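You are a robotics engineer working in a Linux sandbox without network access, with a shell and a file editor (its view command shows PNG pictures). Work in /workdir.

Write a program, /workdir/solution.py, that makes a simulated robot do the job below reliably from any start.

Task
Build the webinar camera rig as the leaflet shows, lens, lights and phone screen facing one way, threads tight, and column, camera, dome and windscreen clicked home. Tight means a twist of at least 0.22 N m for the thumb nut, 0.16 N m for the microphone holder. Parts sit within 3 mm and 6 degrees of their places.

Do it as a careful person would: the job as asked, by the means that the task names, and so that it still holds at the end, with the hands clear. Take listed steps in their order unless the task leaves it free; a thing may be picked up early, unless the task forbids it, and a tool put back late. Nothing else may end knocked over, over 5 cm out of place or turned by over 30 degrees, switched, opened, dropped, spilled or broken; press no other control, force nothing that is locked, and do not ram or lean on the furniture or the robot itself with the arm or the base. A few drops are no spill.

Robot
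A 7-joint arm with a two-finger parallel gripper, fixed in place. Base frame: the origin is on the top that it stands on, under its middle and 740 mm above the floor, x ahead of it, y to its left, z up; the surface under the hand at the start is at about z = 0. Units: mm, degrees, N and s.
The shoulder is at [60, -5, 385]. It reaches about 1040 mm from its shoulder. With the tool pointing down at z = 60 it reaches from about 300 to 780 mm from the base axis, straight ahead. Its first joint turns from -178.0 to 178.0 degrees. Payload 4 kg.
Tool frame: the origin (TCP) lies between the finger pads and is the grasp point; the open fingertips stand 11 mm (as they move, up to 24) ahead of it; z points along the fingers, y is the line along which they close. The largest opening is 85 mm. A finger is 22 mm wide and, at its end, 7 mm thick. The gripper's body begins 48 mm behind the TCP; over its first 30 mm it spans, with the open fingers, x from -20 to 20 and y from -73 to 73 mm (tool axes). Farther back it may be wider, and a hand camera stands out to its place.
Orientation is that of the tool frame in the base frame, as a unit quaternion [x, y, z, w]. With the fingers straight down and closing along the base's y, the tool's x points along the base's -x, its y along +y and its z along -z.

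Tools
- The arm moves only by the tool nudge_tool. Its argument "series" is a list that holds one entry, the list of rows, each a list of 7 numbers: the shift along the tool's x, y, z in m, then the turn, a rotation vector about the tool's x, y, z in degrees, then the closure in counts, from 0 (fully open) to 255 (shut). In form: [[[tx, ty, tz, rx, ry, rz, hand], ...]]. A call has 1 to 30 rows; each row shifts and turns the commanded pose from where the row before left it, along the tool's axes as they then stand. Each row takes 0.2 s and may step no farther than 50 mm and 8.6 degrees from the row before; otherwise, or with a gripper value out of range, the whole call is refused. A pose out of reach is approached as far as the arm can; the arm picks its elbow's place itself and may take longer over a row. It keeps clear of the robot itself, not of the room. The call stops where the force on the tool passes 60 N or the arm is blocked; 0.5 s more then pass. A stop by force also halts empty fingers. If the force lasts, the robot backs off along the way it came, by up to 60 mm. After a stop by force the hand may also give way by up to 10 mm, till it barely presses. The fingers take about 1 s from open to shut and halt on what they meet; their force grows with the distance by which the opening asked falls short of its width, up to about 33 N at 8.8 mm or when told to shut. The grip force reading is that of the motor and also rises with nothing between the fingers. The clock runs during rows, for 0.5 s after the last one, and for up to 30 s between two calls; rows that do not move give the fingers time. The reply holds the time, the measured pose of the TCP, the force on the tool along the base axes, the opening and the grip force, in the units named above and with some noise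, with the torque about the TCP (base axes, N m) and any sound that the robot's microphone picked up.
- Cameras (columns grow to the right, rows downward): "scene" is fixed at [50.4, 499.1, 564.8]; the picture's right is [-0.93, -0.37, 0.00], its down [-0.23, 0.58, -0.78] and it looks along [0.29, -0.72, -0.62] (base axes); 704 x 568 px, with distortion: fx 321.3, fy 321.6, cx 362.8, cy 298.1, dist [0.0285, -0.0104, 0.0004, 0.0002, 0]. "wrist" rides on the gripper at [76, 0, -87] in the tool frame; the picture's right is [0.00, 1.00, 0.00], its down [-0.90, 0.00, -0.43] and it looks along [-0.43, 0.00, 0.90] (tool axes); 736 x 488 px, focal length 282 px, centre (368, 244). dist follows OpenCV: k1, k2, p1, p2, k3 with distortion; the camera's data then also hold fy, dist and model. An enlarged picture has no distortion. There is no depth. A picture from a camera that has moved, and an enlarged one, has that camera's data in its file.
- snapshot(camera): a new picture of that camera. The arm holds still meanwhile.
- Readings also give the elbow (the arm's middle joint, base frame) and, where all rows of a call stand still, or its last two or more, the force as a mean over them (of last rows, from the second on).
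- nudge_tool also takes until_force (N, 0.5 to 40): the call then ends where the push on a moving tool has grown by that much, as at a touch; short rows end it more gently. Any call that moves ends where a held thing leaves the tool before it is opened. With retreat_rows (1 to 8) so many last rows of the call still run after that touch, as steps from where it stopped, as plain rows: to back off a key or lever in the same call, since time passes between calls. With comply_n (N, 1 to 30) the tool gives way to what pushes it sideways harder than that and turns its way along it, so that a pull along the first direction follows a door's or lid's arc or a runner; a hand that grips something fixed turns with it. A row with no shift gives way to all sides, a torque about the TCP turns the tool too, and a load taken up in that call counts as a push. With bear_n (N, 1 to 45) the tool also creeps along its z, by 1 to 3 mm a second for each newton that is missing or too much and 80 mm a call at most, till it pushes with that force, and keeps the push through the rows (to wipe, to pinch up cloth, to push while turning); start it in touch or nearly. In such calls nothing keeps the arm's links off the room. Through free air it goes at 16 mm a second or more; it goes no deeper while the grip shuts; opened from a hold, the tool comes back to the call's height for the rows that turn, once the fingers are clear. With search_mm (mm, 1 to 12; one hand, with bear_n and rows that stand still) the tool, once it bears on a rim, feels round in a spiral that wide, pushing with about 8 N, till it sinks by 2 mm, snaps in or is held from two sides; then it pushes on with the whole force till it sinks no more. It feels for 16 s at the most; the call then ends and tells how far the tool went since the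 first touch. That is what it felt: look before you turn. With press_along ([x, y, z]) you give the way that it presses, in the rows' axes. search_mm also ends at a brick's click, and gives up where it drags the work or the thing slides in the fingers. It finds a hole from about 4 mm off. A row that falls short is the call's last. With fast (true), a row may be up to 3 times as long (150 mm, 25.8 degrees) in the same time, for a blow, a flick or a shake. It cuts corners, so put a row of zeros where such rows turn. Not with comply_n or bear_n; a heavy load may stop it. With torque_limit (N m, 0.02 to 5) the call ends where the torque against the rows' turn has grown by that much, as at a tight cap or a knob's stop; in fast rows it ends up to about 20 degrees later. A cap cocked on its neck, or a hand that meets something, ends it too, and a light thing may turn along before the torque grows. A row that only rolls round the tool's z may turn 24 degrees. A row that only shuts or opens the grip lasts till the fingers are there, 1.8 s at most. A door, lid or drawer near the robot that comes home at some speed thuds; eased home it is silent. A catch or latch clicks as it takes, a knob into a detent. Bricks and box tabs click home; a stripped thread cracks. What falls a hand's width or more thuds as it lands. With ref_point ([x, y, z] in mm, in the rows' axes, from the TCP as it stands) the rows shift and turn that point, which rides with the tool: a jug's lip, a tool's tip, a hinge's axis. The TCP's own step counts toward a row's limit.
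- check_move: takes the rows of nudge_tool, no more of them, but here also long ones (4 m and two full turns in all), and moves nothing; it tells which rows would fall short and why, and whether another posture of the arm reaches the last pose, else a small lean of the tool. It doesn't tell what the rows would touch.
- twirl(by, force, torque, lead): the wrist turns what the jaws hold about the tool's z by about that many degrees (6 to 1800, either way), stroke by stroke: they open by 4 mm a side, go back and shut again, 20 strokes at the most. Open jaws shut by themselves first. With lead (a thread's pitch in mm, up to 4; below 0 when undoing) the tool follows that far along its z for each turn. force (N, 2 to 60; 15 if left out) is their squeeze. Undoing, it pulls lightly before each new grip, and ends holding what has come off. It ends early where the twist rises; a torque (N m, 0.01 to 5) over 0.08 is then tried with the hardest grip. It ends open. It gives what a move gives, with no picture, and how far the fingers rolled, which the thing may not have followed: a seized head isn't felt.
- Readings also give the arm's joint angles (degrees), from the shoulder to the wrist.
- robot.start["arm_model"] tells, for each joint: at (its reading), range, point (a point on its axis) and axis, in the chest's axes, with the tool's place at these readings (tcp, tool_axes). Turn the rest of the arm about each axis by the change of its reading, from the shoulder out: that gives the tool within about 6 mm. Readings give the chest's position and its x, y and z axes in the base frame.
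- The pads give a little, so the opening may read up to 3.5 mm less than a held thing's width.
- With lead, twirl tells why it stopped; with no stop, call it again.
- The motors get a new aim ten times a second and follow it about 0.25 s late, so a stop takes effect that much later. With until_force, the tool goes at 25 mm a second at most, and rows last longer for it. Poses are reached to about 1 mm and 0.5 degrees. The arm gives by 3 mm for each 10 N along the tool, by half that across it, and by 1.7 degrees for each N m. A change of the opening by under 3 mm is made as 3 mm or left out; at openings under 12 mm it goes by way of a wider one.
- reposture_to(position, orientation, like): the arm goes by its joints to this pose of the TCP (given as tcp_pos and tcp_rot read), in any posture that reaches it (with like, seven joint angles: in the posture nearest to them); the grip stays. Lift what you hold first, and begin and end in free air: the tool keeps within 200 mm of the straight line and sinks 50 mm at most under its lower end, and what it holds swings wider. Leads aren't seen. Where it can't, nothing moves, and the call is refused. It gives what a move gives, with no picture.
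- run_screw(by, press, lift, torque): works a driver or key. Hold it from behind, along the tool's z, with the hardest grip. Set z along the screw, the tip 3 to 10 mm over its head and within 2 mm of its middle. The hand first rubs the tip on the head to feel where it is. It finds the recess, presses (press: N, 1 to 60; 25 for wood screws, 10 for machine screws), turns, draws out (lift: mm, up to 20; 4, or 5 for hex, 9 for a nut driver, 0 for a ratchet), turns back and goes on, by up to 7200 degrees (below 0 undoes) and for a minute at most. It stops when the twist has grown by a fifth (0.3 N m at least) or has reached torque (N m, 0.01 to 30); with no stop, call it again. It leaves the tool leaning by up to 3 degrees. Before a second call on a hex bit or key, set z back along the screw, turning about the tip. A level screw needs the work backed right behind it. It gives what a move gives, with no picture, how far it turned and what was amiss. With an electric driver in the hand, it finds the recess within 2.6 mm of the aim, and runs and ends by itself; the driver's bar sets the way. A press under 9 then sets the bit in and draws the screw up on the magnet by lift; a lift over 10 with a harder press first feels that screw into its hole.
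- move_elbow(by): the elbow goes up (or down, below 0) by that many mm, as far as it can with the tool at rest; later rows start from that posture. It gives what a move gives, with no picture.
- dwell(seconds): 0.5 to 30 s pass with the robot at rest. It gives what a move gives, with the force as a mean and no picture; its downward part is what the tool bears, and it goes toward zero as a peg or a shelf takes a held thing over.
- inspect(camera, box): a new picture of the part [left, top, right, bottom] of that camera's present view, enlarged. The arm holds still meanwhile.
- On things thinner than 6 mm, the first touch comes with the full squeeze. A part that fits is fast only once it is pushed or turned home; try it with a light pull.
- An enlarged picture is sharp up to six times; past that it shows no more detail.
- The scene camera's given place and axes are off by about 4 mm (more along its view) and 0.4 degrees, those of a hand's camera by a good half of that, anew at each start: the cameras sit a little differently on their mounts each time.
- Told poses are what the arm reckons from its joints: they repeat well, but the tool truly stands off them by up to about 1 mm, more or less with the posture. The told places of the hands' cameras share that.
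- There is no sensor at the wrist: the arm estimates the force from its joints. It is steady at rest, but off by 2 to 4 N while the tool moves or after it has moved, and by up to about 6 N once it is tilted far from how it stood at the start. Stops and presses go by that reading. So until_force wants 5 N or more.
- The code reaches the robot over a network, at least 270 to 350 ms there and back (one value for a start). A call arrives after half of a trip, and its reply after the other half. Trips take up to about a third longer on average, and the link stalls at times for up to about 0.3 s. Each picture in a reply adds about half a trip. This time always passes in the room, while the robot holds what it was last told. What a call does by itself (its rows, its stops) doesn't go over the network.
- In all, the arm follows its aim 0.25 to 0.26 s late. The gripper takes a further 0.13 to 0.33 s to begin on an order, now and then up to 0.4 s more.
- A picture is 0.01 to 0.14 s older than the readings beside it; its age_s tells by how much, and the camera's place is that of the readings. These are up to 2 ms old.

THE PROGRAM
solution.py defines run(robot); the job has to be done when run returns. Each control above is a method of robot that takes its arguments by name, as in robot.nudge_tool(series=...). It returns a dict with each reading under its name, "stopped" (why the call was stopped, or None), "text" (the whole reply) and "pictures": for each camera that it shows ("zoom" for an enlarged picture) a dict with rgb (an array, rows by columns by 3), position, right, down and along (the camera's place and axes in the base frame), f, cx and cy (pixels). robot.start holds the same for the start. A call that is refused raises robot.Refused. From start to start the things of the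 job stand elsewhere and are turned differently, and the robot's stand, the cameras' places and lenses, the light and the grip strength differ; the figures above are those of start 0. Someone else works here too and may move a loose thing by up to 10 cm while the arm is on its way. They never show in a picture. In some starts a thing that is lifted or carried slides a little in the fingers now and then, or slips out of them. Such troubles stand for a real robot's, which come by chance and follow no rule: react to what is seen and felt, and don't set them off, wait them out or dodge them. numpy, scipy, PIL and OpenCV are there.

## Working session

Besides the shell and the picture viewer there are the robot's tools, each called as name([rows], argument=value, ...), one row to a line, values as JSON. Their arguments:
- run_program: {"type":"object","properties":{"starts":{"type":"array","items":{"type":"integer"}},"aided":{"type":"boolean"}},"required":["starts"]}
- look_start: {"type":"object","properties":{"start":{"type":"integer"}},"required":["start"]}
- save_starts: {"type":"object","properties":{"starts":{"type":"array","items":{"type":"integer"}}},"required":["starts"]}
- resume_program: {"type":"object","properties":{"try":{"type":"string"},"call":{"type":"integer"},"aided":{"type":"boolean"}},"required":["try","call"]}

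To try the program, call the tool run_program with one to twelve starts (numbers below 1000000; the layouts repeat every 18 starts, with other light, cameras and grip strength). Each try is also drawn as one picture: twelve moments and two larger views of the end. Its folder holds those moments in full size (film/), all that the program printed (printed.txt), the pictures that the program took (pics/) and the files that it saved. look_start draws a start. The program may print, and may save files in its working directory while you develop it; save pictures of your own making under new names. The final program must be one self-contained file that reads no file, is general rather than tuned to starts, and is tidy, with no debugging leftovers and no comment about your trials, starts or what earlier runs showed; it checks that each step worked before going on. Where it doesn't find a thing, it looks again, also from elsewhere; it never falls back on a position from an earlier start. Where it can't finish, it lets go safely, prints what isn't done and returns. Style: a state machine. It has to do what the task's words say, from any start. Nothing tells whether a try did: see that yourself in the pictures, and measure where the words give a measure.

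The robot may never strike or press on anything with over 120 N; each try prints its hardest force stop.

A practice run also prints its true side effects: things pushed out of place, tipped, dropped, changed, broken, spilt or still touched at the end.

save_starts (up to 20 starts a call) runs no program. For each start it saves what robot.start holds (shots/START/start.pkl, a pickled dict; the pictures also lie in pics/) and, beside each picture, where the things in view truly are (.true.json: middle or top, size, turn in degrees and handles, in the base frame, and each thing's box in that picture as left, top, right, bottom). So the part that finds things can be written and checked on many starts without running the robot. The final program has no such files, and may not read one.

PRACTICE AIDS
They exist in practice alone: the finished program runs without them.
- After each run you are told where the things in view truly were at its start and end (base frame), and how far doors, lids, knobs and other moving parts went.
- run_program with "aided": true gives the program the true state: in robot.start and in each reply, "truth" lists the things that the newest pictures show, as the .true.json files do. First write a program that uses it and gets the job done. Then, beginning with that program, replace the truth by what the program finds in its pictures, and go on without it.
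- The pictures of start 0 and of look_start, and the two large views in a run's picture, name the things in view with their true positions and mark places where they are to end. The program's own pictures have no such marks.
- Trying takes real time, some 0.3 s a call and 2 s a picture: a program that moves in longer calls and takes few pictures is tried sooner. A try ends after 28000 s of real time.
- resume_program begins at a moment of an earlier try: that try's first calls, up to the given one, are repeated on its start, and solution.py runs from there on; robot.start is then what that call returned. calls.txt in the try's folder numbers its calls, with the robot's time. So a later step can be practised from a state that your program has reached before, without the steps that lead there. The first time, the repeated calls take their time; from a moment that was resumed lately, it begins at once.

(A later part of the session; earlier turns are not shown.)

```bash
cd /workdir && cat src/l_grasps.py
```

```text
# ------------------------------------------------------------------ grasps

class Pinch:
    """Two opposite faces of a part on which the pads can close: a box that they span, and the axis between them."""

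    def __init__(self, axis, x, y, z, cost=0.0):
        box = Box(x, y, z)
        self.axis, self.cost, self.size = np.eye(3)[axis], cost, box.high - box.low
        self.width, self.centre = self.size[axis], (box.high + box.low) / 2
        spans = [[0] if k == axis else spread(-s / 2, s / 2, np.clip(s / 16, 1, 2.5)) for k, s in enumerate(self.size)]
        self.patch = np.array(list(itertools.product(*spans)))
        self.first = X if axis == 2 else -Z

    def askew(self):
        """The same faces met at a slant, which is good enough to bring a part nearer."""
        for about, degrees in itertools.product((self.first, np.cross(self.first, self.axis)), (-30, -15, 15, 30)):
            other, rot = copy.copy(self), turn(about, degrees)[:3, :3]
            other.axis, other.first, other.cost = rot @ self.axis, rot @ self.first, self.cost + abs(degrees) / 8
            other.width = np.abs(other.axis) @ np.minimum(self.size, self.width * 1.2)
            if other.width < FULL_OPENING - 8:
                yield other


# For each kind: its weight in grams, the turns about z that leave it the same, and its pinches.
HANDLING = {
    "holder": (30, 15, [Pinch(1, 2, 33.4, (0, 40)), Pinch(2, 22, 22, (0, 40), 2)]),
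    "column": (140, 90, [Pinch(1, 20, 20, (40, 120))]),
    "crossbar": (130, 360, [Pinch(0, 40, (-75, -15), (0, 10)), Pinch(1, (20, 75), 30, (0, 10)),
                            Pinch(1, (-75, -20), 30, (0, 10))]),
    "washer": (5, 15, [Pinch(1, 2, 28, (0, 5)), Pinch(2, 19, 19, (0, 5), 2)]),
    "nut": (15, 15, [Pinch(1, 2, 33.4, (4, 18)), Pinch(2, 13, 13, (0, 18), 2)]),
    "camera": (80, 360, [Pinch(0, 58, 28, (12, 46)), Pinch(1, 18, (-32, 17), (20, 38), 2),
                         Pinch(2, (8, 26), 28, (9, 49), 2), Pinch(2, (-26, -8), 28, (9, 49), 2)]),
    "dome": (5, 15, [Pinch(1, 2, 17.8, (0, 18)), Pinch(2, 7, 7, (0, 23), 1.5)]),
    "light": (80, 360, [Pinch(0, 74, 24, (17, 73)), Pinch(1, 36, (-2, 12), (25, 73)),
                        Pinch(2, (7, 37), 24, (17, 73), 1), Pinch(2, (-37, -7), 24, (17, 73), 1),
                        Pinch(0, 10, 10, (0, 17), 3)]),
    "diffuser": (20, 180, [Pinch(0, 61.8, 4.2, (0, 66)), Pinch(1, 40, 4.2, (0, 66), 8)]),
    "cradle": (50, 180, [Pinch(1, 60, 24, (0, 34)), Pinch(0, 78, 24, (0, 34), 1), Pinch(2, 60, 24, (0, 34), 1)]),
    "microphone": (70, 15, [Pinch(1, 2, 22, (0, 61)), Pinch(1, 2, 19, (61, 85), 0.5)]),
    "phone": (100, 360, [Pinch(0, 66, 9, (30, 134)), Pinch(1, 40, 9, (50, 134), 8)]),
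    "windscreen": (5, 15, [Pinch(1, 2, 36, (0, 28)), Pinch(2, 8, 8, (0, 42), 6)]),
}
FOAM = "windscreen"
SLACKS = ((7.0, 0.0), (3.0, 1.5))  # room between a pad and the part before closing, and what that costs
STAND_OFF, LIFT, HOVER, REST_RISE, RELEASE = 55.0, 30.0, 7.0, 12.0, 3.5
BACK = shift(z=-STAND_OFF)
SURE_LEAD, SLIGHT_LEAD = 0.25, 0.06  # by how much a surprising fit has to beat the expected one


class Reach:
    """All grasps of a pinch from one direction; they differ in where the pads lie on the faces."""

    def __init__(self, kind, pinch, along, closing):
        shape, self.width = SHAPES[kind], pinch.width
        self.frame = pose(np.column_stack([np.cross(closing, along), closing, along]), pinch.centre)
        patch, tip = (pinch.patch @ self.frame[:3, :3])[:, ::2], fingertip(pinch.width)
        heart, axis = apply(inverse(self.frame), [shape.skin.mean(0), (0, 0, pinch.centre[2])])[:, ::2]
        low, high = patch.min(0) + (-6, 2 - tip), patch.max(0) + (6, 22 - tip)
        step = np.clip(np.sqrt(np.prod(high - low) / 170), 1.5, 5)
        cloud = apply(inverse(self.frame), shape.cloud)
        deepest = np.array([0, cloud[:, 2].max() - tip - 1.25])  # the grasp that just clears the ground
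        ranges = [step * np.arange(a // step, b // step + 1) for a, b in zip(low - deepest, high - deepest)]
        spots = deepest + np.array(list(itertools.product(*ranges)))
        on_pad = patch - spots[:, None]
        touch = (np.abs(on_pad[..., 0]) < 10) & (on_pad[..., 1] < tip - 1) & (on_pad[..., 1] > tip - 35)
        count = np.maximum(touch.sum(1), 1)
        centre = np.einsum("np,npk->nk", touch, on_pad) / count[:, None]
        extent = np.sqrt(np.sum(touch * np.sum((on_pad - centre[:, None]) ** 2, -1), 1) / count) + 0.01
        across = self.frame[2, [2, 0]] * (1, -1)
        lever = HANDLING[kind][0] * np.linalg.norm(spots + centre - heart, axis=1)
        lever += 150 * np.abs((spots + centre - axis) @ across)
        cost = pinch.cost + (8 + lever / 200) / extent + np.square(centre[:, 0] / 7)
        depth = tip - centre[:, 1]
        cost += np.square(np.maximum(7 - depth, 0) / 4) + np.square(np.maximum(depth - 15, 0) / 5)
        cost += 9 * np.square(np.maximum(1 - np.max(touch * (tip - on_pad[..., 1]), 1) / 9, 0))
        self.spots = spots
        gaps = self.gaps(cloud, hand_boxes(self.width + 1, self.width + 14, sweep=40), 3)
        keep = (gaps > 0.2) & (cost < 20)
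        self.spots, self.cost = spots[keep], cost[keep]

    @property
    def offsets(self):
        return np.insert(self.spots, 1, 0, axis=1)

    def gaps(self, points, boxes, enough):
        """For each grasp, how far the hand stays from points that are given in this frame."""
        low, high = self.offsets.min(0), self.offsets.max(0)
        gaps = np.full(len(self.spots), float(enough))
        for middle, half in zip(*boxes):
            near = points - middle
            near = near[np.all((near > low - half - enough) & (near < high + half + enough), 1)]
            near = near[::len(near) // 700 + 1]
            if len(near):
                flat = np.maximum(*(np.abs(near[:, 2 * k] - self.spots[:, k, None]) - half[2 * k] for k in (0, 1)))
                gaps = np.minimum(gaps, np.maximum(flat, np.abs(near[:, 1]) - half[1]).min(1))
        return gaps


@functools.cache
def reaches(kind, askew):
    pinches = [other for pinch in HANDLING[kind][2] for other in (pinch.askew() if askew else [pinch])]
    found = [Reach(kind, pinch, turn(pinch.axis, degrees)[:3, :3] @ pinch.first, sign * pinch.axis)
             for pinch, degrees, sign in itertools.product(pinches, range(0, 360, 15), (1, -1))]
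    return [reach for reach in found if len(reach.spots)]


def spins(kind):
    return turn(Z, np.arange(0, 360, HANDLING[kind][1]))


def nearest_spin(kind, T, like):
    """The pose, turned in a way that leaves the part the same, that is most like another."""
    poses = T @ spins(kind)
    return poses[turn_between(poses, like).argmin()]


def alike(kind, A, B):
    return np.linalg.norm((A - B)[:3, 3]) < 20 and turn_between(nearest_spin(kind, A, B), B) < 15


def misfit(shape, seat, T):
    """How far a pose is beside a seat and over it, at its foot or its middle, and how far it is turned."""
    offsets = apply(inverse(seat) @ T, [(0, 0, 0), shape.middle * Z]) - [(0, 0, 0), shape.middle * Z]
    turned = angle(seat[:3, 2], T[:3, 2]) if shape.round else turn_between(seat, T)
    return np.linalg.norm(offsets[:, :2], axis=1).max(), offsets[0, 2], turned


def sway(shape, seat, T):
    """By how many mm its lean on a seat moves a part's middle, or its turn there its ends."""
    local = seat[:3, :3].T @ T[:3, :3]
    return max(shape.middle[2] * np.linalg.norm(local[:2, 2]), 0 if shape.round else shape.high[0] * abs(local[1, 0]))


def squeezed(held, grasp):
    """The pose in the hand after the pads have turned and pushed the part square to them."""
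    centre = apply(held, grasp[:3, 3])
    held = turned_about(held, centre, swing(held[:3, :3] @ grasp[:3, 1], Y))
    return moved(held, -centre[1] * Y)


def fit_held(shape, T, evidence, lead, askew=False, blockers=()):
    """The pose of a held part, and whether it has slid or swung between the pads since it was at T."""
    view, axes = evidence.view, evidence.view.tool[:3, :3]
    pads, closing = apply(view.tool, 10 * Z), axes[:, 1]
    down = unit(closing * closing[2] - Z + 0.05 * axes[:, 2])
    pivot, free = apply(inverse(T), pads), leeway([2, 0.4, 2], [1.5, 5, 1.5], axes)
    stayed = refine(shape, T, [view], (1.5, 1, 0.7), leeway([0.5, 0.4, 0.5], 1, axes), None, blockers, pivot)
    starts = [moved(T, mm * down) for mm in (0, 3.5, 7, 11, 16, -3.5)]
    starts += [turned_about(T, pads, np.radians(degrees) * closing) for degrees in (6, -6, 14, -14)]
    fit, merit = best_fit(shape, stayed, starts, [view], free, lead, blockers, pivot)
    if merit < SEEN + 0.1 or askew:
        freedom = np.diag([1.0] * 6 if askew else [1, 0.1, 1, 0.1, 1, 0.1]) @ np.kron(np.eye(2), axes.T)
        starts = np.array([turned_about(T, pads, np.radians(degrees) * closing) for degrees in range(-75, 76, 15)])
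        starts = evolve(shape, starts, lambda tried, blur: scores(shape, tried, [evidence], blur),
                        COARSE_TO_FINE, freedom)[0]
        fit = best_fit(shape, fit, starts, [view], free, SURE_LEAD, blockers, pivot)[0]
    slid = fit is not stayed
    if shape.round:
        fit = pose(turned_about(T, T[:3, 3], swing(T[:3, 2], fit[:3, 2]))[:3, :3], fit[:3, 3])
    return fit, slid


class Site:
    """What it costs to have the hand on a part at some pose, and a rise above it, for each of its grasps."""

    def __init__(self, kind, T, rise, room, arm, slacks=SLACKS, askew=False):
        self.kind, self.T, self.rise, self.room, self.kin = kind, T, rise, room, arm.kin
        self.reaches, self.slacks, self.known = reaches(kind, askew), slacks, {}
        self.points = room.near(T[None, :3, 3], 480)
        self.poses = T @ spins(kind)
        frames = np.array([r.frame @ pose(None, r.offsets[r.cost.argmin()]) for r in self.reaches])
        tools = self.poses @ frames[:, None]
        tilt = angle(tools[..., :3, 2], -Z)
        self.rough = np.full(tilt.shape, np.inf)
        fits = tilt < 96
        fits[fits] = self.room.hand_gaps(moved(tools[fits], 18 * Z), hand_boxes(0, 0)) > 0
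        if fits.any():
            self.rough[fits] = self.kin.postures(moved(tools[fits], -6 * tools[fits][:, :3, 2]))[1].min(1)
        self.leaning = np.square(tilt / 55)
        self.rough += self.leaning
        self.least = self.rough.min(1)

    def costs(self, index):
        """For each grasp of a reach: the cost, and the spin and slack that have it."""
        if index not in self.known:
            count = len(self.reaches[index].spots)
            best, choice = np.full(count, np.inf), np.zeros((count, 2))
            for spin in np.argsort(self.rough[index]):
                if self.rough[index, spin] >= best.min() + 0.3:
                    break
                cost, slack = self.spin_costs(index, spin)
                choice[cost < best] = np.column_stack([np.full(count, spin), slack])[cost < best]
                best = np.minimum(best, cost)
            self.known[index] = best, choice
        return self.known[index]

    def bounds(self):
        """For each reach, the least that a grasp here can cost; exact for the better ones."""
        bounds, best = self.least + [reach.cost.min() for reach in self.reaches], np.inf
        for index in np.argsort(bounds):
            if bounds[index] >= best + 6:
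                break
            bounds[index] = np.min(self.reaches[index].cost + self.costs(index)[0])
            best = min(best, bounds[index])
        return bounds

    def spin_costs(self, index, spin):
        reach = self.reaches[index]
        frame = self.poses[spin] @ reach.frame
        tools = frame @ pose(None, reach.offsets)
        points, up = apply(inverse(frame), self.points), frame[2, :3]
        ahead = np.abs(points - self.rise / 2 * up - reach.offsets.mean(0) - (22, 0, -180)) - self.rise / 2 * np.abs(up)
        points = points[np.all(ahead < (92, 90, 215) + np.ptp(reach.offsets, axis=0) / 1.5, 1)]
        options = []
        for slack, extra in self.slacks:
            boxes = hand_boxes(reach.width, min(reach.width + 2 * slack, FULL_OPENING), sweep=STAND_OFF, padding=4)
            ground = self.room.hand_gaps(tools, boxes)
            gaps = reach.gaps(points, boxes, 8) if ground.max() > 1 else ground
            for share in (0.5, 1) if gaps.max() > 1 and up[2] > -0.99 else ():
                gaps = np.minimum(gaps, reach.gaps(points - share * self.rise * up, boxes, 8))
            cost = extra + 4 * np.square(1 - gaps / 8) + 2 * np.square(np.maximum(1 - ground / 4, 0))
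            options.append(np.where(np.minimum(gaps, ground) > 1, cost, np.inf))
            if gaps.min() > 5 or ground.max() <= 1:
                break
        cost, slack = np.min(options, 0), np.array(self.slacks)[np.argmin(options, 0), 0]
        fits = np.flatnonzero(np.isfinite(cost))
        if len(fits):
            tools = tools[fits]
            stations = np.concatenate([tools, moved(tools, (self.rise + 6) * Z), tools @ BACK])
            postures, strains = self.kin.postures(stations)
            strains = strains.reshape(3, len(fits), -1).max(0)
            cost[fits] += strains.min(1) + self.leaning[index, spin]
            if self.room.arm_gap(self.kin.forward(postures[strains.min(1).argmin(), strains.min(0).argmin()])[1]) < 10:
                cost += 5
        return cost, slack


class Move:
    """One way to take a part at one site and bring it to another."""

    def __init__(self, cost, index, spot, start, end):
        reach = start.reaches[index]
        self.cost, self.index, self.width, self.final, self.askew = cost, index, reach.width, False, False
        self.grasp = reach.frame @ pose(None, reach.offsets[spot])
        self.empty = reach.width / (4 if start.kind == FOAM else 2) - 1  # fingers that are closer hold nothing
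        (first, self.slack), (last, self.end_slack) = start.costs(index)[1][spot], end.costs(index)[1][spot]
        self.start_spin, self.end_spin = spins(start.kind)[[int(first), int(last)]]
        self.start, self.end = start.poses[int(first)], end.poses[int(last)]


def best_move(start, end, limit=36.0, shunned=None):
    """The cheapest move between two sites, or None; `shunned` adds costs to some reaches."""
    own = [r.cost + (shunned or {}).get(k, 0) for k, r in enumerate(start.reaches)]
    bounds, best = start.least + end.least + [cost.min() for cost in own], None
    for index in np.argsort(bounds):
        if bounds[index] >= limit:
            break
        cost = own[index] + start.costs(index)[0]
        if cost.min() + end.least[index] < limit:
            cost = cost + end.costs(index)[0]
            if cost.min() < limit:
                limit, best = cost.min(), Move(cost.min(), index, cost.argmin(), start, end)
    return best


# For each kind, its directions that may point up when it is put down to be taken afresh.
RESTS = {"holder": [Z, X], "column": tilts(86.3), "crossbar": [Z], "washer": [Z], "nut": [Z, X],
         "camera": [Z, -Y, X, -X], "dome": [Z, X], "light": [Y, -Y, X, -X], "diffuser": [Y], "cradle": [Z, Y],
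         "microphone": [Z, X], "phone": [Y, -Y, Z], "windscreen": [Z, X]}


def centred(shape, turns):
    """The shape, turned so, with its middle over the origin and its lowest point at that height."""
    return moved(turns, -apply(turns, shape.middle[None])[:, 0] * (1, 1, 0) - apply(turns, shape.edge).min(1) * Z)


def rest_poses(shape, turns, relief, board):
    """For each of the turns, poses on level places that have room round them and lie within easy reach."""
    rough = (relief.high - relief.low > 1.5) | (relief.high > 26)
    flat, loose, low = (cv2.distanceTransform(np.uint8(mask), cv2.DIST_L2, 5) * relief.CELL
                        for mask in (~rough, relief.high < 26, relief.high < 60))
    spots = apply(board, list(itertools.product(range(-456, 441, 8), range(-136, 185, 8), [0])))
    spots[:, 2] = relief.under(spots[None], relief.low)[0]
    handy = np.square((np.linalg.norm(spots[:, :2], axis=1) - 540) / 130) + 1.5 * (np.abs(spots[:, 2] - BOARD_TOP) > 2)
    handy += 4 * np.square(np.maximum(1 - relief.under(spots[None], low)[0] / 170, 0))
    for T in centred(shape, turns):
        points = spots[:, None] + apply(T, shape.edge[::len(shape.edge) // 40 + 1])
        level, room = relief.under(points, flat).min(1), relief.under(points, loose)
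        cost = handy + np.square(ramp(level, 25, 0)) + 8 * np.mean(np.square(ramp(room, 50, 0)), 1)
        footprint, chosen = 4 * np.unique(np.round(apply(T, shape.cloud) * (0.25, 0.25, 0)), axis=0), []
        for spot in spots[level >= 5][np.argsort(cost[level >= 5])]:
            elsewhere = all(np.linalg.norm(spot - other) > 110 for other in chosen)
            if elsewhere and relief.under((spot + footprint)[None], flat).min() > 3:
                chosen.append(spot)
                yield moved(T, spot)
            if len(chosen) == 2:
                break


def best_relay(start, end, rests, limit, shunned):
    """The first move of the cheapest way by one rest, or None."""
    best, bounds = None, [(np.min(start.bounds + rest.least), np.min(end.bounds + rest.least)) for rest in rests]
    for k in np.argsort(np.sum(bounds, 1))[:25] if rests else ():
        first = sum(bounds[k]) < limit and best_move(start, rests[k], limit - bounds[k][1], shunned)
        second = first and best_move(rests[k], end, limit - first.cost)
        if second:
            limit, best = first.cost + second.cost, first
    return best


def best_detour(start, end, rests, shunned):
    """The first move of the cheapest way by up to two rests; failing that, a move to the rest that is most upright."""
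    def total(rest):
        costs = [move.cost + lasts[last].cost + 5 for last in handiest if (move := best_move(rest, last, 20))]
        costs += [lasts[rest].cost] if rest in lasts else []
        return firsts[rest].cost + min(costs, default=45 + angle(rest.T[:3, 2], Z) / 15)

    firsts = {rest: move for rest in rests if (move := best_move(start, rest, shunned=shunned))}
    lasts = {rest: move for rest in rests if firsts and (move := best_move(rest, end))}
    handiest = sorted(lasts, key=lambda rest: lasts[rest].cost)[:16]
    return firsts.get(min(firsts, key=total, default=None))


KEEP_FREE = Shape(Box(280, 180, (0, 90), "any"), gap=6, skin_gap=6)


class Planner:
    """Chooses the next move for a part that is to end on a seat, by way of a rest if need be.

    `coming` lists what will be built in before this part, as shapes and poses.
    """

    def __init__(self, arm, bench, part, step, seat, coming):
        self.arm, self.bench, self.part, self.step, self.goal, self.coming = arm, bench, part, step, seat, coming

    def room(self, later=False, *ignored):
        return Room(self.bench.board, self.bench.standing(self.part, *ignored) + later * self.coming)

    def start(self, room, askew=False):
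        return Site(self.part.kind, self.part.pose, LIFT, room, self.arm, askew=askew)

    def seat(self, room):
        step = self.step
        lowest = 0 if step.click else max(step.rest, 1)
        rise = step.depth + HOVER - lowest
        return Site(step.kind, moved(self.goal, lowest * Z), rise, room, self.arm, ((RELEASE, 0),))

    def rest_poses(self, turns):
        bench = self.bench
        things = bench.standing(self.part) + [(KEEP_FREE, bench.base.pose)] * bool(self.coming) + self.coming
        return list(rest_poses(self.part.shape, turns, Relief(bench.board, things), bench.board))

    def rests(self, turns, room, askew=False):
        return [Site(self.part.kind, T, REST_RISE, room, self.arm, askew=askew) for T in self.rest_poses(turns)]

    def perches(self, room):
        """Rests for a flat part on top of the rack's empty pockets, where the fingers can reach round it."""
        part = self.part
        if part.kind not in ("diffuser", "phone"):
            return []
        turns = centred(part.shape, self.bench.board @ self.lying())
        tops = apply(self.bench.board, [(*at, BOARD_TOP + height) for at, _, _, height in POCKETS if height > 15])
        return [Site(part.kind, T, REST_RISE, room, self.arm) for top in tops for T in moved(turns, top)
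                if room.thing_gap(part.shape, moved(T, 9 * Z)) > 8]

    def lying(self):
        return standings(RESTS[self.part.kind], 30, self.part.shape.round)

    def onward(self):
        room = self.room()
        start, end = self.start(room), self.seat(room)
        direct = best_move(start, end, shunned=self.part.shunned)
        if direct:
            direct.final = True
            if self.part.racked or direct.cost < end.bounds.min() + 7:
                return direct
        elif np.isinf(start.bounds.min() + end.bounds.min()):
            return None
        self.part.dead_ends.append(self.part.pose)
        return self.relay(start, end, self.rests(self.lying(), room) + self.perches(room), direct)

    def relay(self, start, end, rests, direct=None):
        """A move to a rest, if that is better than the direct one; never to where the part has been stranded before."""
        kind, shunned = self.part.kind, self.part.shunned
        rests = [rest for rest in rests if not any(alike(kind, rest.T, T) for T in self.part.dead_ends)]
        move = best_relay(start, end, rests, direct.cost - 3 if direct else 40, shunned)
        return move or direct or best_detour(start, end, rests, shunned)

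    def clear_away(self):
        """A move to a rest where the part is in nobody's way until its turn."""
        start, later = self.start(self.room()), self.room(later=True)
        if np.isfinite(start.bounds.min()):
            return self.relay(start, self.seat(later), self.rests(self.lying(), later))

    def haul(self):
        """A move that brings a part, lying as it does, to where there is more room."""
        start, best = self.start(self.room(), askew=True), None
        turns = turn(Z, np.arange(-60, 61, 30)) @ pose(self.part.pose[:3, :3])
        for rest in self.rests(turns, self.room(later=True), askew=True):
            best = best_move(start, rest, best.cost if best else 45) or best
        if best:
            best.askew = True
        return best

    def will_be_in_the_way(self):
        """Whether the part lies on the base, or where the rig will make it hard to take."""
        base = self.bench.base
        points = apply(inverse(base.pose) @ self.part.pose, self.part.shape.cloud)
        gap = np.max(np.abs(points[:, :2]) - base.shape.high[:2], 1).min()
        if not 0 < gap < 70:
            return gap <= 0
        now, later = (self.start(self.room(later)).bounds.min() for later in (False, True))
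        return later > now + 4

    def hindrance(self, others):
        """The one of the other parts that leaves the most room round this one or its seat, once it is gone."""
        def trouble(*ignored):
            room = self.room(False, *ignored)
            return sum(min(site.bounds.min(), 50) for site in (self.start(room), self.seat(room)))

        places = np.array([self.part.middle, self.goal[:3, 3]])
        near = [t for t in others if np.linalg.norm(places - t.middle, axis=1).min() < 170]
        troubles = [trouble(t) for t in near]
        if near and min(troubles) < trouble() - 3:
            return near[np.argmin(troubles)]

    def placings(self, held, poses, slack, extra=0.0):
        """Those of the poses at which the hand has room with the part as it is held, the handiest first."""
        arm, room, tools = self.arm, self.room(), poses @ inverse(held)
        width = round(2 * self.part.shape.high[0] if self.part.kind == FOAM else arm.opening)
        boxes = hand_boxes(width, min(width + 2 * slack, FULL_OPENING), sweep=STAND_OFF)
        drops = np.maximum(1 - room.hand_gaps(tools, boxes), 0)
        postures, costs = arm.kin.postures(moved(tools, drops[:, None] * Z))
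        costs = np.min(costs + np.abs(postures - arm.q).max(2) / 150, 1) + np.square(angle(tools[:, :3, 2], -Z) / 55)
        costs += drops / 2 + extra
        for k in np.argsort(costs)[:min(np.isfinite(costs).sum(), 60)]:
            if room.hand_gap(moved(tools[k], drops[k] * Z), boxes, 3) > 0.5:
                yield moved(poses[k], drops[k] * Z)

    def set_downs(self, held, slack):
        """Poses at which to be rid of the held part: where it lies firmly, or else with the fingers straight down."""
        firm = (np.reshape(self.rest_poses(self.lying()), (-1, 1, 4, 4)) @ spins(self.part.kind)).reshape(-1, 4, 4)
        hanging = turn(Z, np.arange(0, 360, 45)) @ turn(Y, 180) @ pose(held[:3, :3])
        anyhow = np.reshape(self.rest_poses(hanging), (-1, 4, 4))
        return self.placings(held, np.concatenate([firm, anyhow]), slack, np.repeat([0, 6], [len(firm), len(anyhow)]))
```

```bash
cd /workdir && cat src/m_steps.py src/n_builder.py
```

```text
# ------------------------------------------------------ the leaflet's steps

class Step:
    """A part goes on another at a place in that one's frame, the last `depth` mm of its way down in contact.

    When it is in, but not yet clicked, screwed or let go, it stands `rest` mm over its place.
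    `click` is the push in N that clicks it home, `twist` the torque in N m that makes it tight.
    """

    def __init__(self, name, kind, on, place, depth, rest=0, click=0, twist=None):
        self.name, self.kind, self.on, self.place = name, kind, on, shift(*place)
        self.depth, self.rest, self.click, self.twist = depth, rest, click, twist


STEPS = [
    Step("microphone holder", "holder", "base", (-85, -40, 16), 11, 4, twist=0.16),
    Step("column", "column", "base", (0, 45, 8), 28, 2, click=32),
    Step("crossbar", "crossbar", "column", (0, 0, 124), 31),
    Step("washer", "washer", "column", (0, 0, 134), 21, 7),
    Step("thumb nut", "nut", "column", (0, 0, 139), 16, 6.5, twist=0.22),
    Step("camera", "camera", "crossbar", (0, -58, 1), 9, 2, click=32),
    Step("dome", "dome", "camera", (0, 0, 49), 7, 1.5, click=32),
    Step("left light", "light", "crossbar", (-115, 0, 1), 17),
    Step("right light", "light", "crossbar", (115, 0, 1), 17),
    Step("left diffuser", "diffuser", "left light", (0, -4.8, 23), 50),
    Step("right diffuser", "diffuser", "right light", (0, -4.8, 23), 50),
    Step("cradle", "cradle", "base", (80, -40, 7), 9),
    Step("microphone", "microphone", "microphone holder", (0, 0, 16), 24),
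    Step("phone", "phone", "cradle", (0, 0, 9), 25),
    Step("windscreen", "windscreen", "microphone", (0, 0, 62), 26, 2, click=12),
]
THREAD_PITCH = 1.25
PLAIN_PUSH = 9


# ------------------------------------------------------------ state machine

class Builder:
    """Each state is a method that does one thing, checks it and returns the next state."""

    PATIENCE = {"setbacks": 12, "moves": 12, "clearings": 2, "aims": 6, "searches": 3, "screwings": 4, "presses": 3,
                "rightings": 3}

    def __init__(self, robot):
        self.arm = Arm(robot)
        self.bench = Bench(self.arm)
        self.rig = {"base": self.bench.base}
        self.step = self.part = self.move = self.held = self.gripped = None
        self.drift = np.eye(4)
        self.clearing = self.stuck = False
        self.tries = collections.Counter()

    def run(self, state):
        while state:
            try:
                state = state()
            except (Trouble, ValueError, IndexError, cv2.error) as trouble:
                print(f"{self.step.name if self.step else 'survey'}: {trouble}")
                self.stuck = isinstance(trouble, NoWay)
                state = self.recover if state != self.finish else None

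    def may_try(self, what):
        self.tries[self.step, what] += 1
        return self.tries[self.step, what] <= self.PATIENCE[what]

    # ---- what is where

    def goals(self):
        """Where every part is to end, going by the parts that are built in already."""
        goals = {name: thing.pose for name, thing in self.rig.items()}
        for step in STEPS:
            goals.setdefault(step.name, goals[step.on] @ step.place)
        return goals

    def seat(self):
        return self.goals()[self.step.name]

    def loose(self):
        return [t for t in self.bench.parts if t not in self.rig.values()]

    def planner(self, part, step):
        goals = self.goals()
        coming = [(SHAPES[s.kind], goals[s.name]) for s in STEPS[:STEPS.index(step)] if s.name not in self.rig]
        return Planner(self.arm, self.bench, part, step, goals[step.name], coming)

    def turn_of(self, part):
        """The last step that is still to come for a part of this kind."""
        return [step for step in STEPS if step.kind == part.kind and step.name not in self.rig][-1]

    def bystanders(self):
        """The loose parts that may be put out of the way."""
        return [t for t in self.loose() if t is not self.part and t.pose is not None and not t.racked
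                and self.tries[self.turn_of(t), "clearings"] < self.PATIENCE["clearings"]]

    def clear(self, part):
        self.part, self.step, self.clearing = part, self.turn_of(part), True
        self.may_try("clearings")
        return self.find

    def destination(self):
        """Where the held part is to go, turned as planned."""
        return self.drift @ self.seat() @ self.move.end_spin if self.move.final else self.move.end

    def in_hand(self):
        return self.arm.tool @ self.held

    def height(self):
        """How far the held part is over its destination."""
        return (self.in_hand() - self.destination())[2, 3]

    def carrying(self, held):
        self.held, self.arm.load = held, None if held is None else (self.part.shape, held)

    def check_grip(self):
        self.part.last_seen = apply(self.in_hand(), self.part.shape.middle)
        if self.arm.opening < self.move.empty:
            self.carrying(None)
            self.arm.entered = False
            raise Trouble("the part has slipped out")

    def see_held(self, view=None):
        """Finds out how the part sits in the fingers; after every other failure it is readier to believe in a slide."""
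        arm, shape, doubtful = self.arm, self.part.shape, self.tries[self.step, "searches"] % 2
        self.check_grip()
        if self.part.kind == FOAM:
            shape = shape.squashed(self.gripped[1, :3], arm.opening)
        view = view or arm.photograph(apply(self.in_hand(), shape.box(10)))
        evidence = self.bench.evidence([view], self.part.last_seen)[0]
        T, slid = fit_held(shape, view.tool @ self.gripped, evidence, SLIGHT_LEAD if doubtful else SURE_LEAD,
                           self.move.askew, [(t.shape, self.drift @ t.pose) for t in self.rig.values()])
        self.carrying(inverse(view.tool) @ T)
        if slid and not doubtful:
            self.gripped = self.held

    # ---- states: choosing and fetching

    def survey(self):
        self.bench.survey()
        return self.choose

    def choose(self):
        self.step, self.clearing = next((step for step in STEPS if step.name not in self.rig), None), False
        if self.step is None:
            return self.finish
        self.part = min((t for t in self.loose() if t.kind == self.step.kind),
                        key=lambda t: np.inf if t.pose is None else np.linalg.norm(t.middle - self.seat()[:3, 3]))
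        for other in self.bystanders():
            if self.planner(other, self.turn_of(other)).will_be_in_the_way():
                return self.clear(other)
        return self.find

    def find(self):
        part, bench = self.part, self.bench
        if part.pose is None:
            bench.look_for(part)
        if part.pose is not None and not part.views and not part.racked:
            bench.examine(part)
        if part.pose is None:
            raise Trouble("the part isn't to be seen")
        part.searches = 0
        return self.plan

    def plan(self):
        if not self.may_try("moves"):
            return self.finish
        self.bench.follow_leaflet()
        planner, self.drift = self.planner(self.part, self.step), np.eye(4)
        self.move = planner.clear_away() if self.clearing else planner.onward()
        if self.move is None and not self.clearing and (other := planner.hindrance(self.bystanders())):
            return self.clear(other)
        self.move = self.move or planner.haul()
        if self.move is None and self.clearing:
            return self.choose
        if self.move is None:
            self.part.doubt()
            raise Trouble("there is no way to take the part")
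        return self.reach

    def reach(self):
        arm, part, move = self.arm, self.part, self.move
        grasp = move.start_spin @ move.grasp
        tool = part.pose @ grasp
        arm.grip(move.width + 2 * move.slack)
        if not arm.travel(tool @ BACK, self.bench.room(), [tool, moved(tool, LIFT * Z)]):
            part.shun(move)
            raise NoWay("no clear way to the part")
        if not self.bench.confirm(part, arm.photograph(part.frame(8))):
            part.doubt()
            raise Trouble("the part has moved")
        tool = part.pose @ grasp
        arm.enter(tool)
        if np.linalg.norm(arm.tool[:3, 3] - tool[:3, 3]) > 2.5:
            part.shun(move)
            part.doubt()
            raise Trouble("the hand met something on its way in")
        return self.take

    def take(self):
        arm, part, move = self.arm, self.part, self.move
        arm.grip(0)
        part.doubt()
        if not (move.empty if move.askew or part.kind == FOAM else 0.7 * move.width - 2) < arm.opening < move.width + 4:
            part.shun(move)
            raise Trouble(f"the fingers closed to {arm.opening:.1f} mm")
        move.start = part.pose @ move.start_spin
        held = inverse(arm.tool) @ move.start
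        self.gripped = held if move.askew else squeezed(held, move.grasp)
        self.carrying(self.gripped)
        part.pose, part.clicked, part.tight = None, False, False
        return self.lift

    def lift(self):
        """Draws the part straight up, and farther if it has slid down in the fingers meanwhile."""
        arm, move = self.arm, self.move
        over_seat = np.linalg.norm((move.start - self.seat())[:2, 3]) < 10
        for _ in range(3):
            rise = max(LIFT, over_seat * (self.step.depth + HOVER)) - (self.in_hand() - move.start)[2, 3]
            if rise < 3.5:
                break
            lifted = moved(arm.tool, min(rise, 60) * Z)
            arm.straight(lifted, mm=5, until_force=14)
            if lifted[2, 3] - arm.tool[2, 3] > 5:
                self.part.pose = self.in_hand()
                self.carrying(None)
                self.part.shun(move)
                raise Trouble("the part is stuck")
            self.see_held()
        return self.carry

    def bring(self, goal, rise):
        """Takes the held part to some height over a pose, if there is a way."""
        tool = goal @ inverse(self.held)
        return self.arm.travel(moved(tool, (rise + 6) * Z), self.bench.room(), [tool, tool @ BACK])

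    def carry(self):
        """Goes to the planned place, with the part turned as planned or in any other way that is as good."""
        move, planner = self.move, self.planner(self.part, self.step)
        clear = self.step.rest + 3 if move.final else 1
        poses = moved(self.destination(), clear * Z) @ spins(self.part.kind)
        unplanned = 1.5 * (np.arange(len(poses)) > 0)
        for T in itertools.islice(planner.placings(self.held, poses, move.end_slack, unplanned), 4):
            T = moved(T, -clear * Z)
            if self.bring(T, self.step.depth + HOVER if move.final else REST_RISE):
                move.end, move.end_spin = T, pose(self.seat()[:3, :3].T @ T[:3, :3])
                return self.align if move.final else self.put_down
        raise Trouble("no clear way with the part")

    def set_down(self):
        """Goes to some free place with a part that can't get where it was meant to."""
        move = self.move
        self.part.shun(move)
        self.see_held()
        move.final, move.end_slack = False, 5
        for move.end in itertools.islice(self.planner(self.part, self.step).set_downs(self.held, move.end_slack), 8):
            if self.bring(move.end, REST_RISE):
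                return self.put_down
        raise NoWay("no place to put the part down")

    def swerves(self, tool):
        """Whether a pose is too far from the tool's to go there without planning the way."""
        return np.linalg.norm((tool - self.arm.tool)[:2, 3]) > 12 or turn_between(tool, self.arm.tool) > 10

    def put_down(self):
        arm = self.arm
        self.see_held()
        tool = self.move.end @ inverse(self.held)
        if self.swerves(tool):
            return self.carry if self.may_try("aims") else self.finish
        arm.settle(moved(tool, REST_RISE * Z), 0.5, 1)
        arm.straight(moved(tool, -3 * Z), mm=2, until_force=5)
        self.check_grip()
        arm.ease_off()
        return self.let_go

    # ---- states: building in

    def align(self):
        arm, step = self.arm, self.step
        for _ in range(3):
            site = apply(self.seat(), CORNERS * (28, 28, 8) + Z * min(step.depth, 20))
            view = arm.photograph(np.vstack([site, apply(self.in_hand(), self.part.shape.box(4))]), tiles=2)
            self.see_held(view)
            self.drift = self.bench.track(self.rig.values(), view, site.mean(0), (self.part.shape, self.in_hand()))
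            target = moved(self.destination(), (step.depth + 3) * Z)
            if self.swerves(target @ inverse(self.held)):
                return self.carry if self.may_try("aims") else self.set_down
            near = np.linalg.norm((target - self.in_hand())[:2, 3]) < 1 and turn_between(target, self.in_hand()) < 1.5
            arm.settle(target @ inverse(self.held))
            if near:
                break
        return self.slip_on if step.kind == FOAM else self.insert

    def slip_on(self):
        """Lets foam spring back right over its seat, so that its hole is round again, and strokes it down."""
        arm, tool = self.arm, self.destination() @ inverse(self.held)
        arm.straight(moved(tool, (self.step.depth - 0.5) * Z), mm=2)
        self.check_grip()
        arm.load = None
        arm.sounds.clear()
        for opening in np.linspace(arm.opening, self.move.width - 1, 5)[1:]:
            arm.grip(opening)
            arm.pause()
        arm.straight(moved(tool, self.step.rest * Z), mm=2, until_force=10)
        self.part.clicked = "snap" in arm.sounds
        return self.let_go

    def work_in(self):
        """Pushes a part that has caught on its way in; if it won't sink, feels round for the hole and squares it."""
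        arm, home, before = self.arm, self.step.rest + 2.5, np.inf
        while home < self.height() < before - 1:
            before = self.height()
            arm.bear(PLAIN_PUSH)
        if self.height() > home:
            arm.bear(PLAIN_PUSH, search_mm=3.5)
            arm.straight(pose(self.destination()[:3, :3], self.in_hand()[:3, 3]) @ inverse(self.held), until_force=10)
        self.see_held()

    def insert(self):
        arm, step = self.arm, self.step
        arm.sounds.clear()
        arm.straight(moved(self.destination() @ inverse(self.held), -3 * Z), mm=2.5, until_force=7)
        if self.height() > step.rest + 2.5:
            self.work_in()
        self.check_grip()
        aside, height, lean = misfit(self.part.shape, self.destination(), self.in_hand())
        if height < min(step.rest + 4.5, step.depth - 1.5) and aside < 6 and lean < 9:
            return self.push_home
        arm.straight(moved(arm.tool, max(step.depth + HOVER - height, HOVER) * Z), mm=5, until_force=15)
        if not self.may_try("searches"):
            raise Trouble("the part doesn't go in")
        return self.align

    def push_home(self):
        arm = self.arm
        if self.step.click and "snap" not in arm.sounds:
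            arm.bear(self.step.click, rows=15)
        self.part.clicked = "snap" in arm.sounds
        arm.ease_off()
        return self.let_go

    def let_go(self):
        arm, part = self.arm, self.part
        part.pose, part.offered = self.in_hand(), self.move.final
        self.carrying(None)
        arm.grip(self.move.width + 2 * self.move.end_slack)
        arm.leave()
        return self.check if self.move.final else self.choose if self.clearing else self.find

    def check(self):
        """Looks how the part sits, and at what is still to be done to it."""
        part, step = self.part, self.step
        seat = nearest_spin(part.kind, self.seat(), part.pose)
        if not self.bench.look_at_seat(part, seat, step.depth):
            part.doubt()
            raise Trouble("the part isn't on its seat")
        aside, height, lean = misfit(part.shape, seat, part.pose)
        entered = aside < 2.5 and lean < 5 and height < max(step.rest + 5, step.depth - 4)
        if entered and step.twist and (not part.tight or height > 2.2) and self.may_try("screwings"):
            return self.screw
        proud = height > 2.5
        if entered and not step.twist and (proud or (step.click and not part.clicked)) and self.may_try("presses"):
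            return self.press
        crooked = sway(part.shape, seat, part.pose) > 2 and not step.click
        if not entered or proud or (crooked and self.may_try("rightings")):
            part.offered = False
            raise Trouble(f"the part sits {aside:.1f} mm aside, {height:.1f} mm high and {lean:.1f} degrees askew")
        self.bench.settle(part, seat)
        part.pose = part.pose @ inverse(seat) @ self.seat()
        self.rig[step.name] = part
        return self.choose

    def from_above(self, point, opening):
        """Brings the fingers, pointing down, over a point."""
        arm, room = self.arm, self.bench.room()
        arm.grip(opening)
        for tool in downward_tools(arm, self.bench.room(self.part), point):
            if arm.travel(tool @ BACK, room, [tool]):
                return tool
        raise NoWay("no clear way from above")

    def screw(self):
        arm, part, pinch = self.arm, self.part, HANDLING[self.part.kind][2][0]
        reach_down = min(pinch.size[2] - 1.5, 24)
        point = apply(part.pose, part.shape.middle * Z) * (1, 1, 0) + Z * (
            part.pose[2, 3] + part.shape.high[2] - reach_down + fingertip(pinch.width))
        tool = self.from_above(point, pinch.width + 10)
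        arm.enter(tool)
        arm.settle(tool)
        for _ in range(4):
            stop = arm.twirl(1.4 * self.step.twist)
            if stop:
                break
        part.tight = "twist" in stop
        arm.grip(pinch.width + 10)
        arm.leave()
        return self.check

    def press(self):
        arm, part = self.arm, self.part
        tool = self.from_above(apply(part.pose, part.shape.high * Z) + fingertip(0) * Z, 0)
        arm.sounds.clear()
        arm.enter(moved(tool, -3 * Z))
        if "snap" not in arm.sounds:
            arm.bear((self.step.click or PLAIN_PUSH) + 4 * self.tries[self.step, "presses"], rows=20)
        part.clicked = "snap" in arm.sounds or self.tries[self.step, "presses"] > 1
        arm.leave()
        return self.check

    # ---- states: when something goes wrong, and the end

    def recover(self):
        arm = self.arm
        if not self.may_try("setbacks"):
            return self.finish
        if self.held is not None:
            arm.pause()
            self.check_grip()
        elif arm.entered:
            arm.grip(max(arm.opening, self.move.width) + 2 * self.move.slack)
            arm.leave()
        if self.step is None:
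            return self.survey
        if self.stuck:
            arm.withdraw(self.bench.room())
        return self.set_down if self.held is not None else self.check if self.part.offered else self.find

    def finish(self):
        arm, missing = self.arm, [step.name for step in STEPS if step.name not in self.rig]
        print("Not done: " + ", ".join(missing) if missing else "The rig is built.")
        if self.held is not None:
            arm.straight(moved(arm.tool, -arm.tool[2, 3] * Z), mm=5, until_force=5)
            self.carrying(None)
            arm.grip(self.move.width + 2 * self.move.slack)
        if arm.entered:
            arm.leave()
        if self.bench.base.pose is not None:
            arm.withdraw(self.bench.room())


def run(robot):
    builder = Builder(robot)
    builder.run(builder.survey)
```

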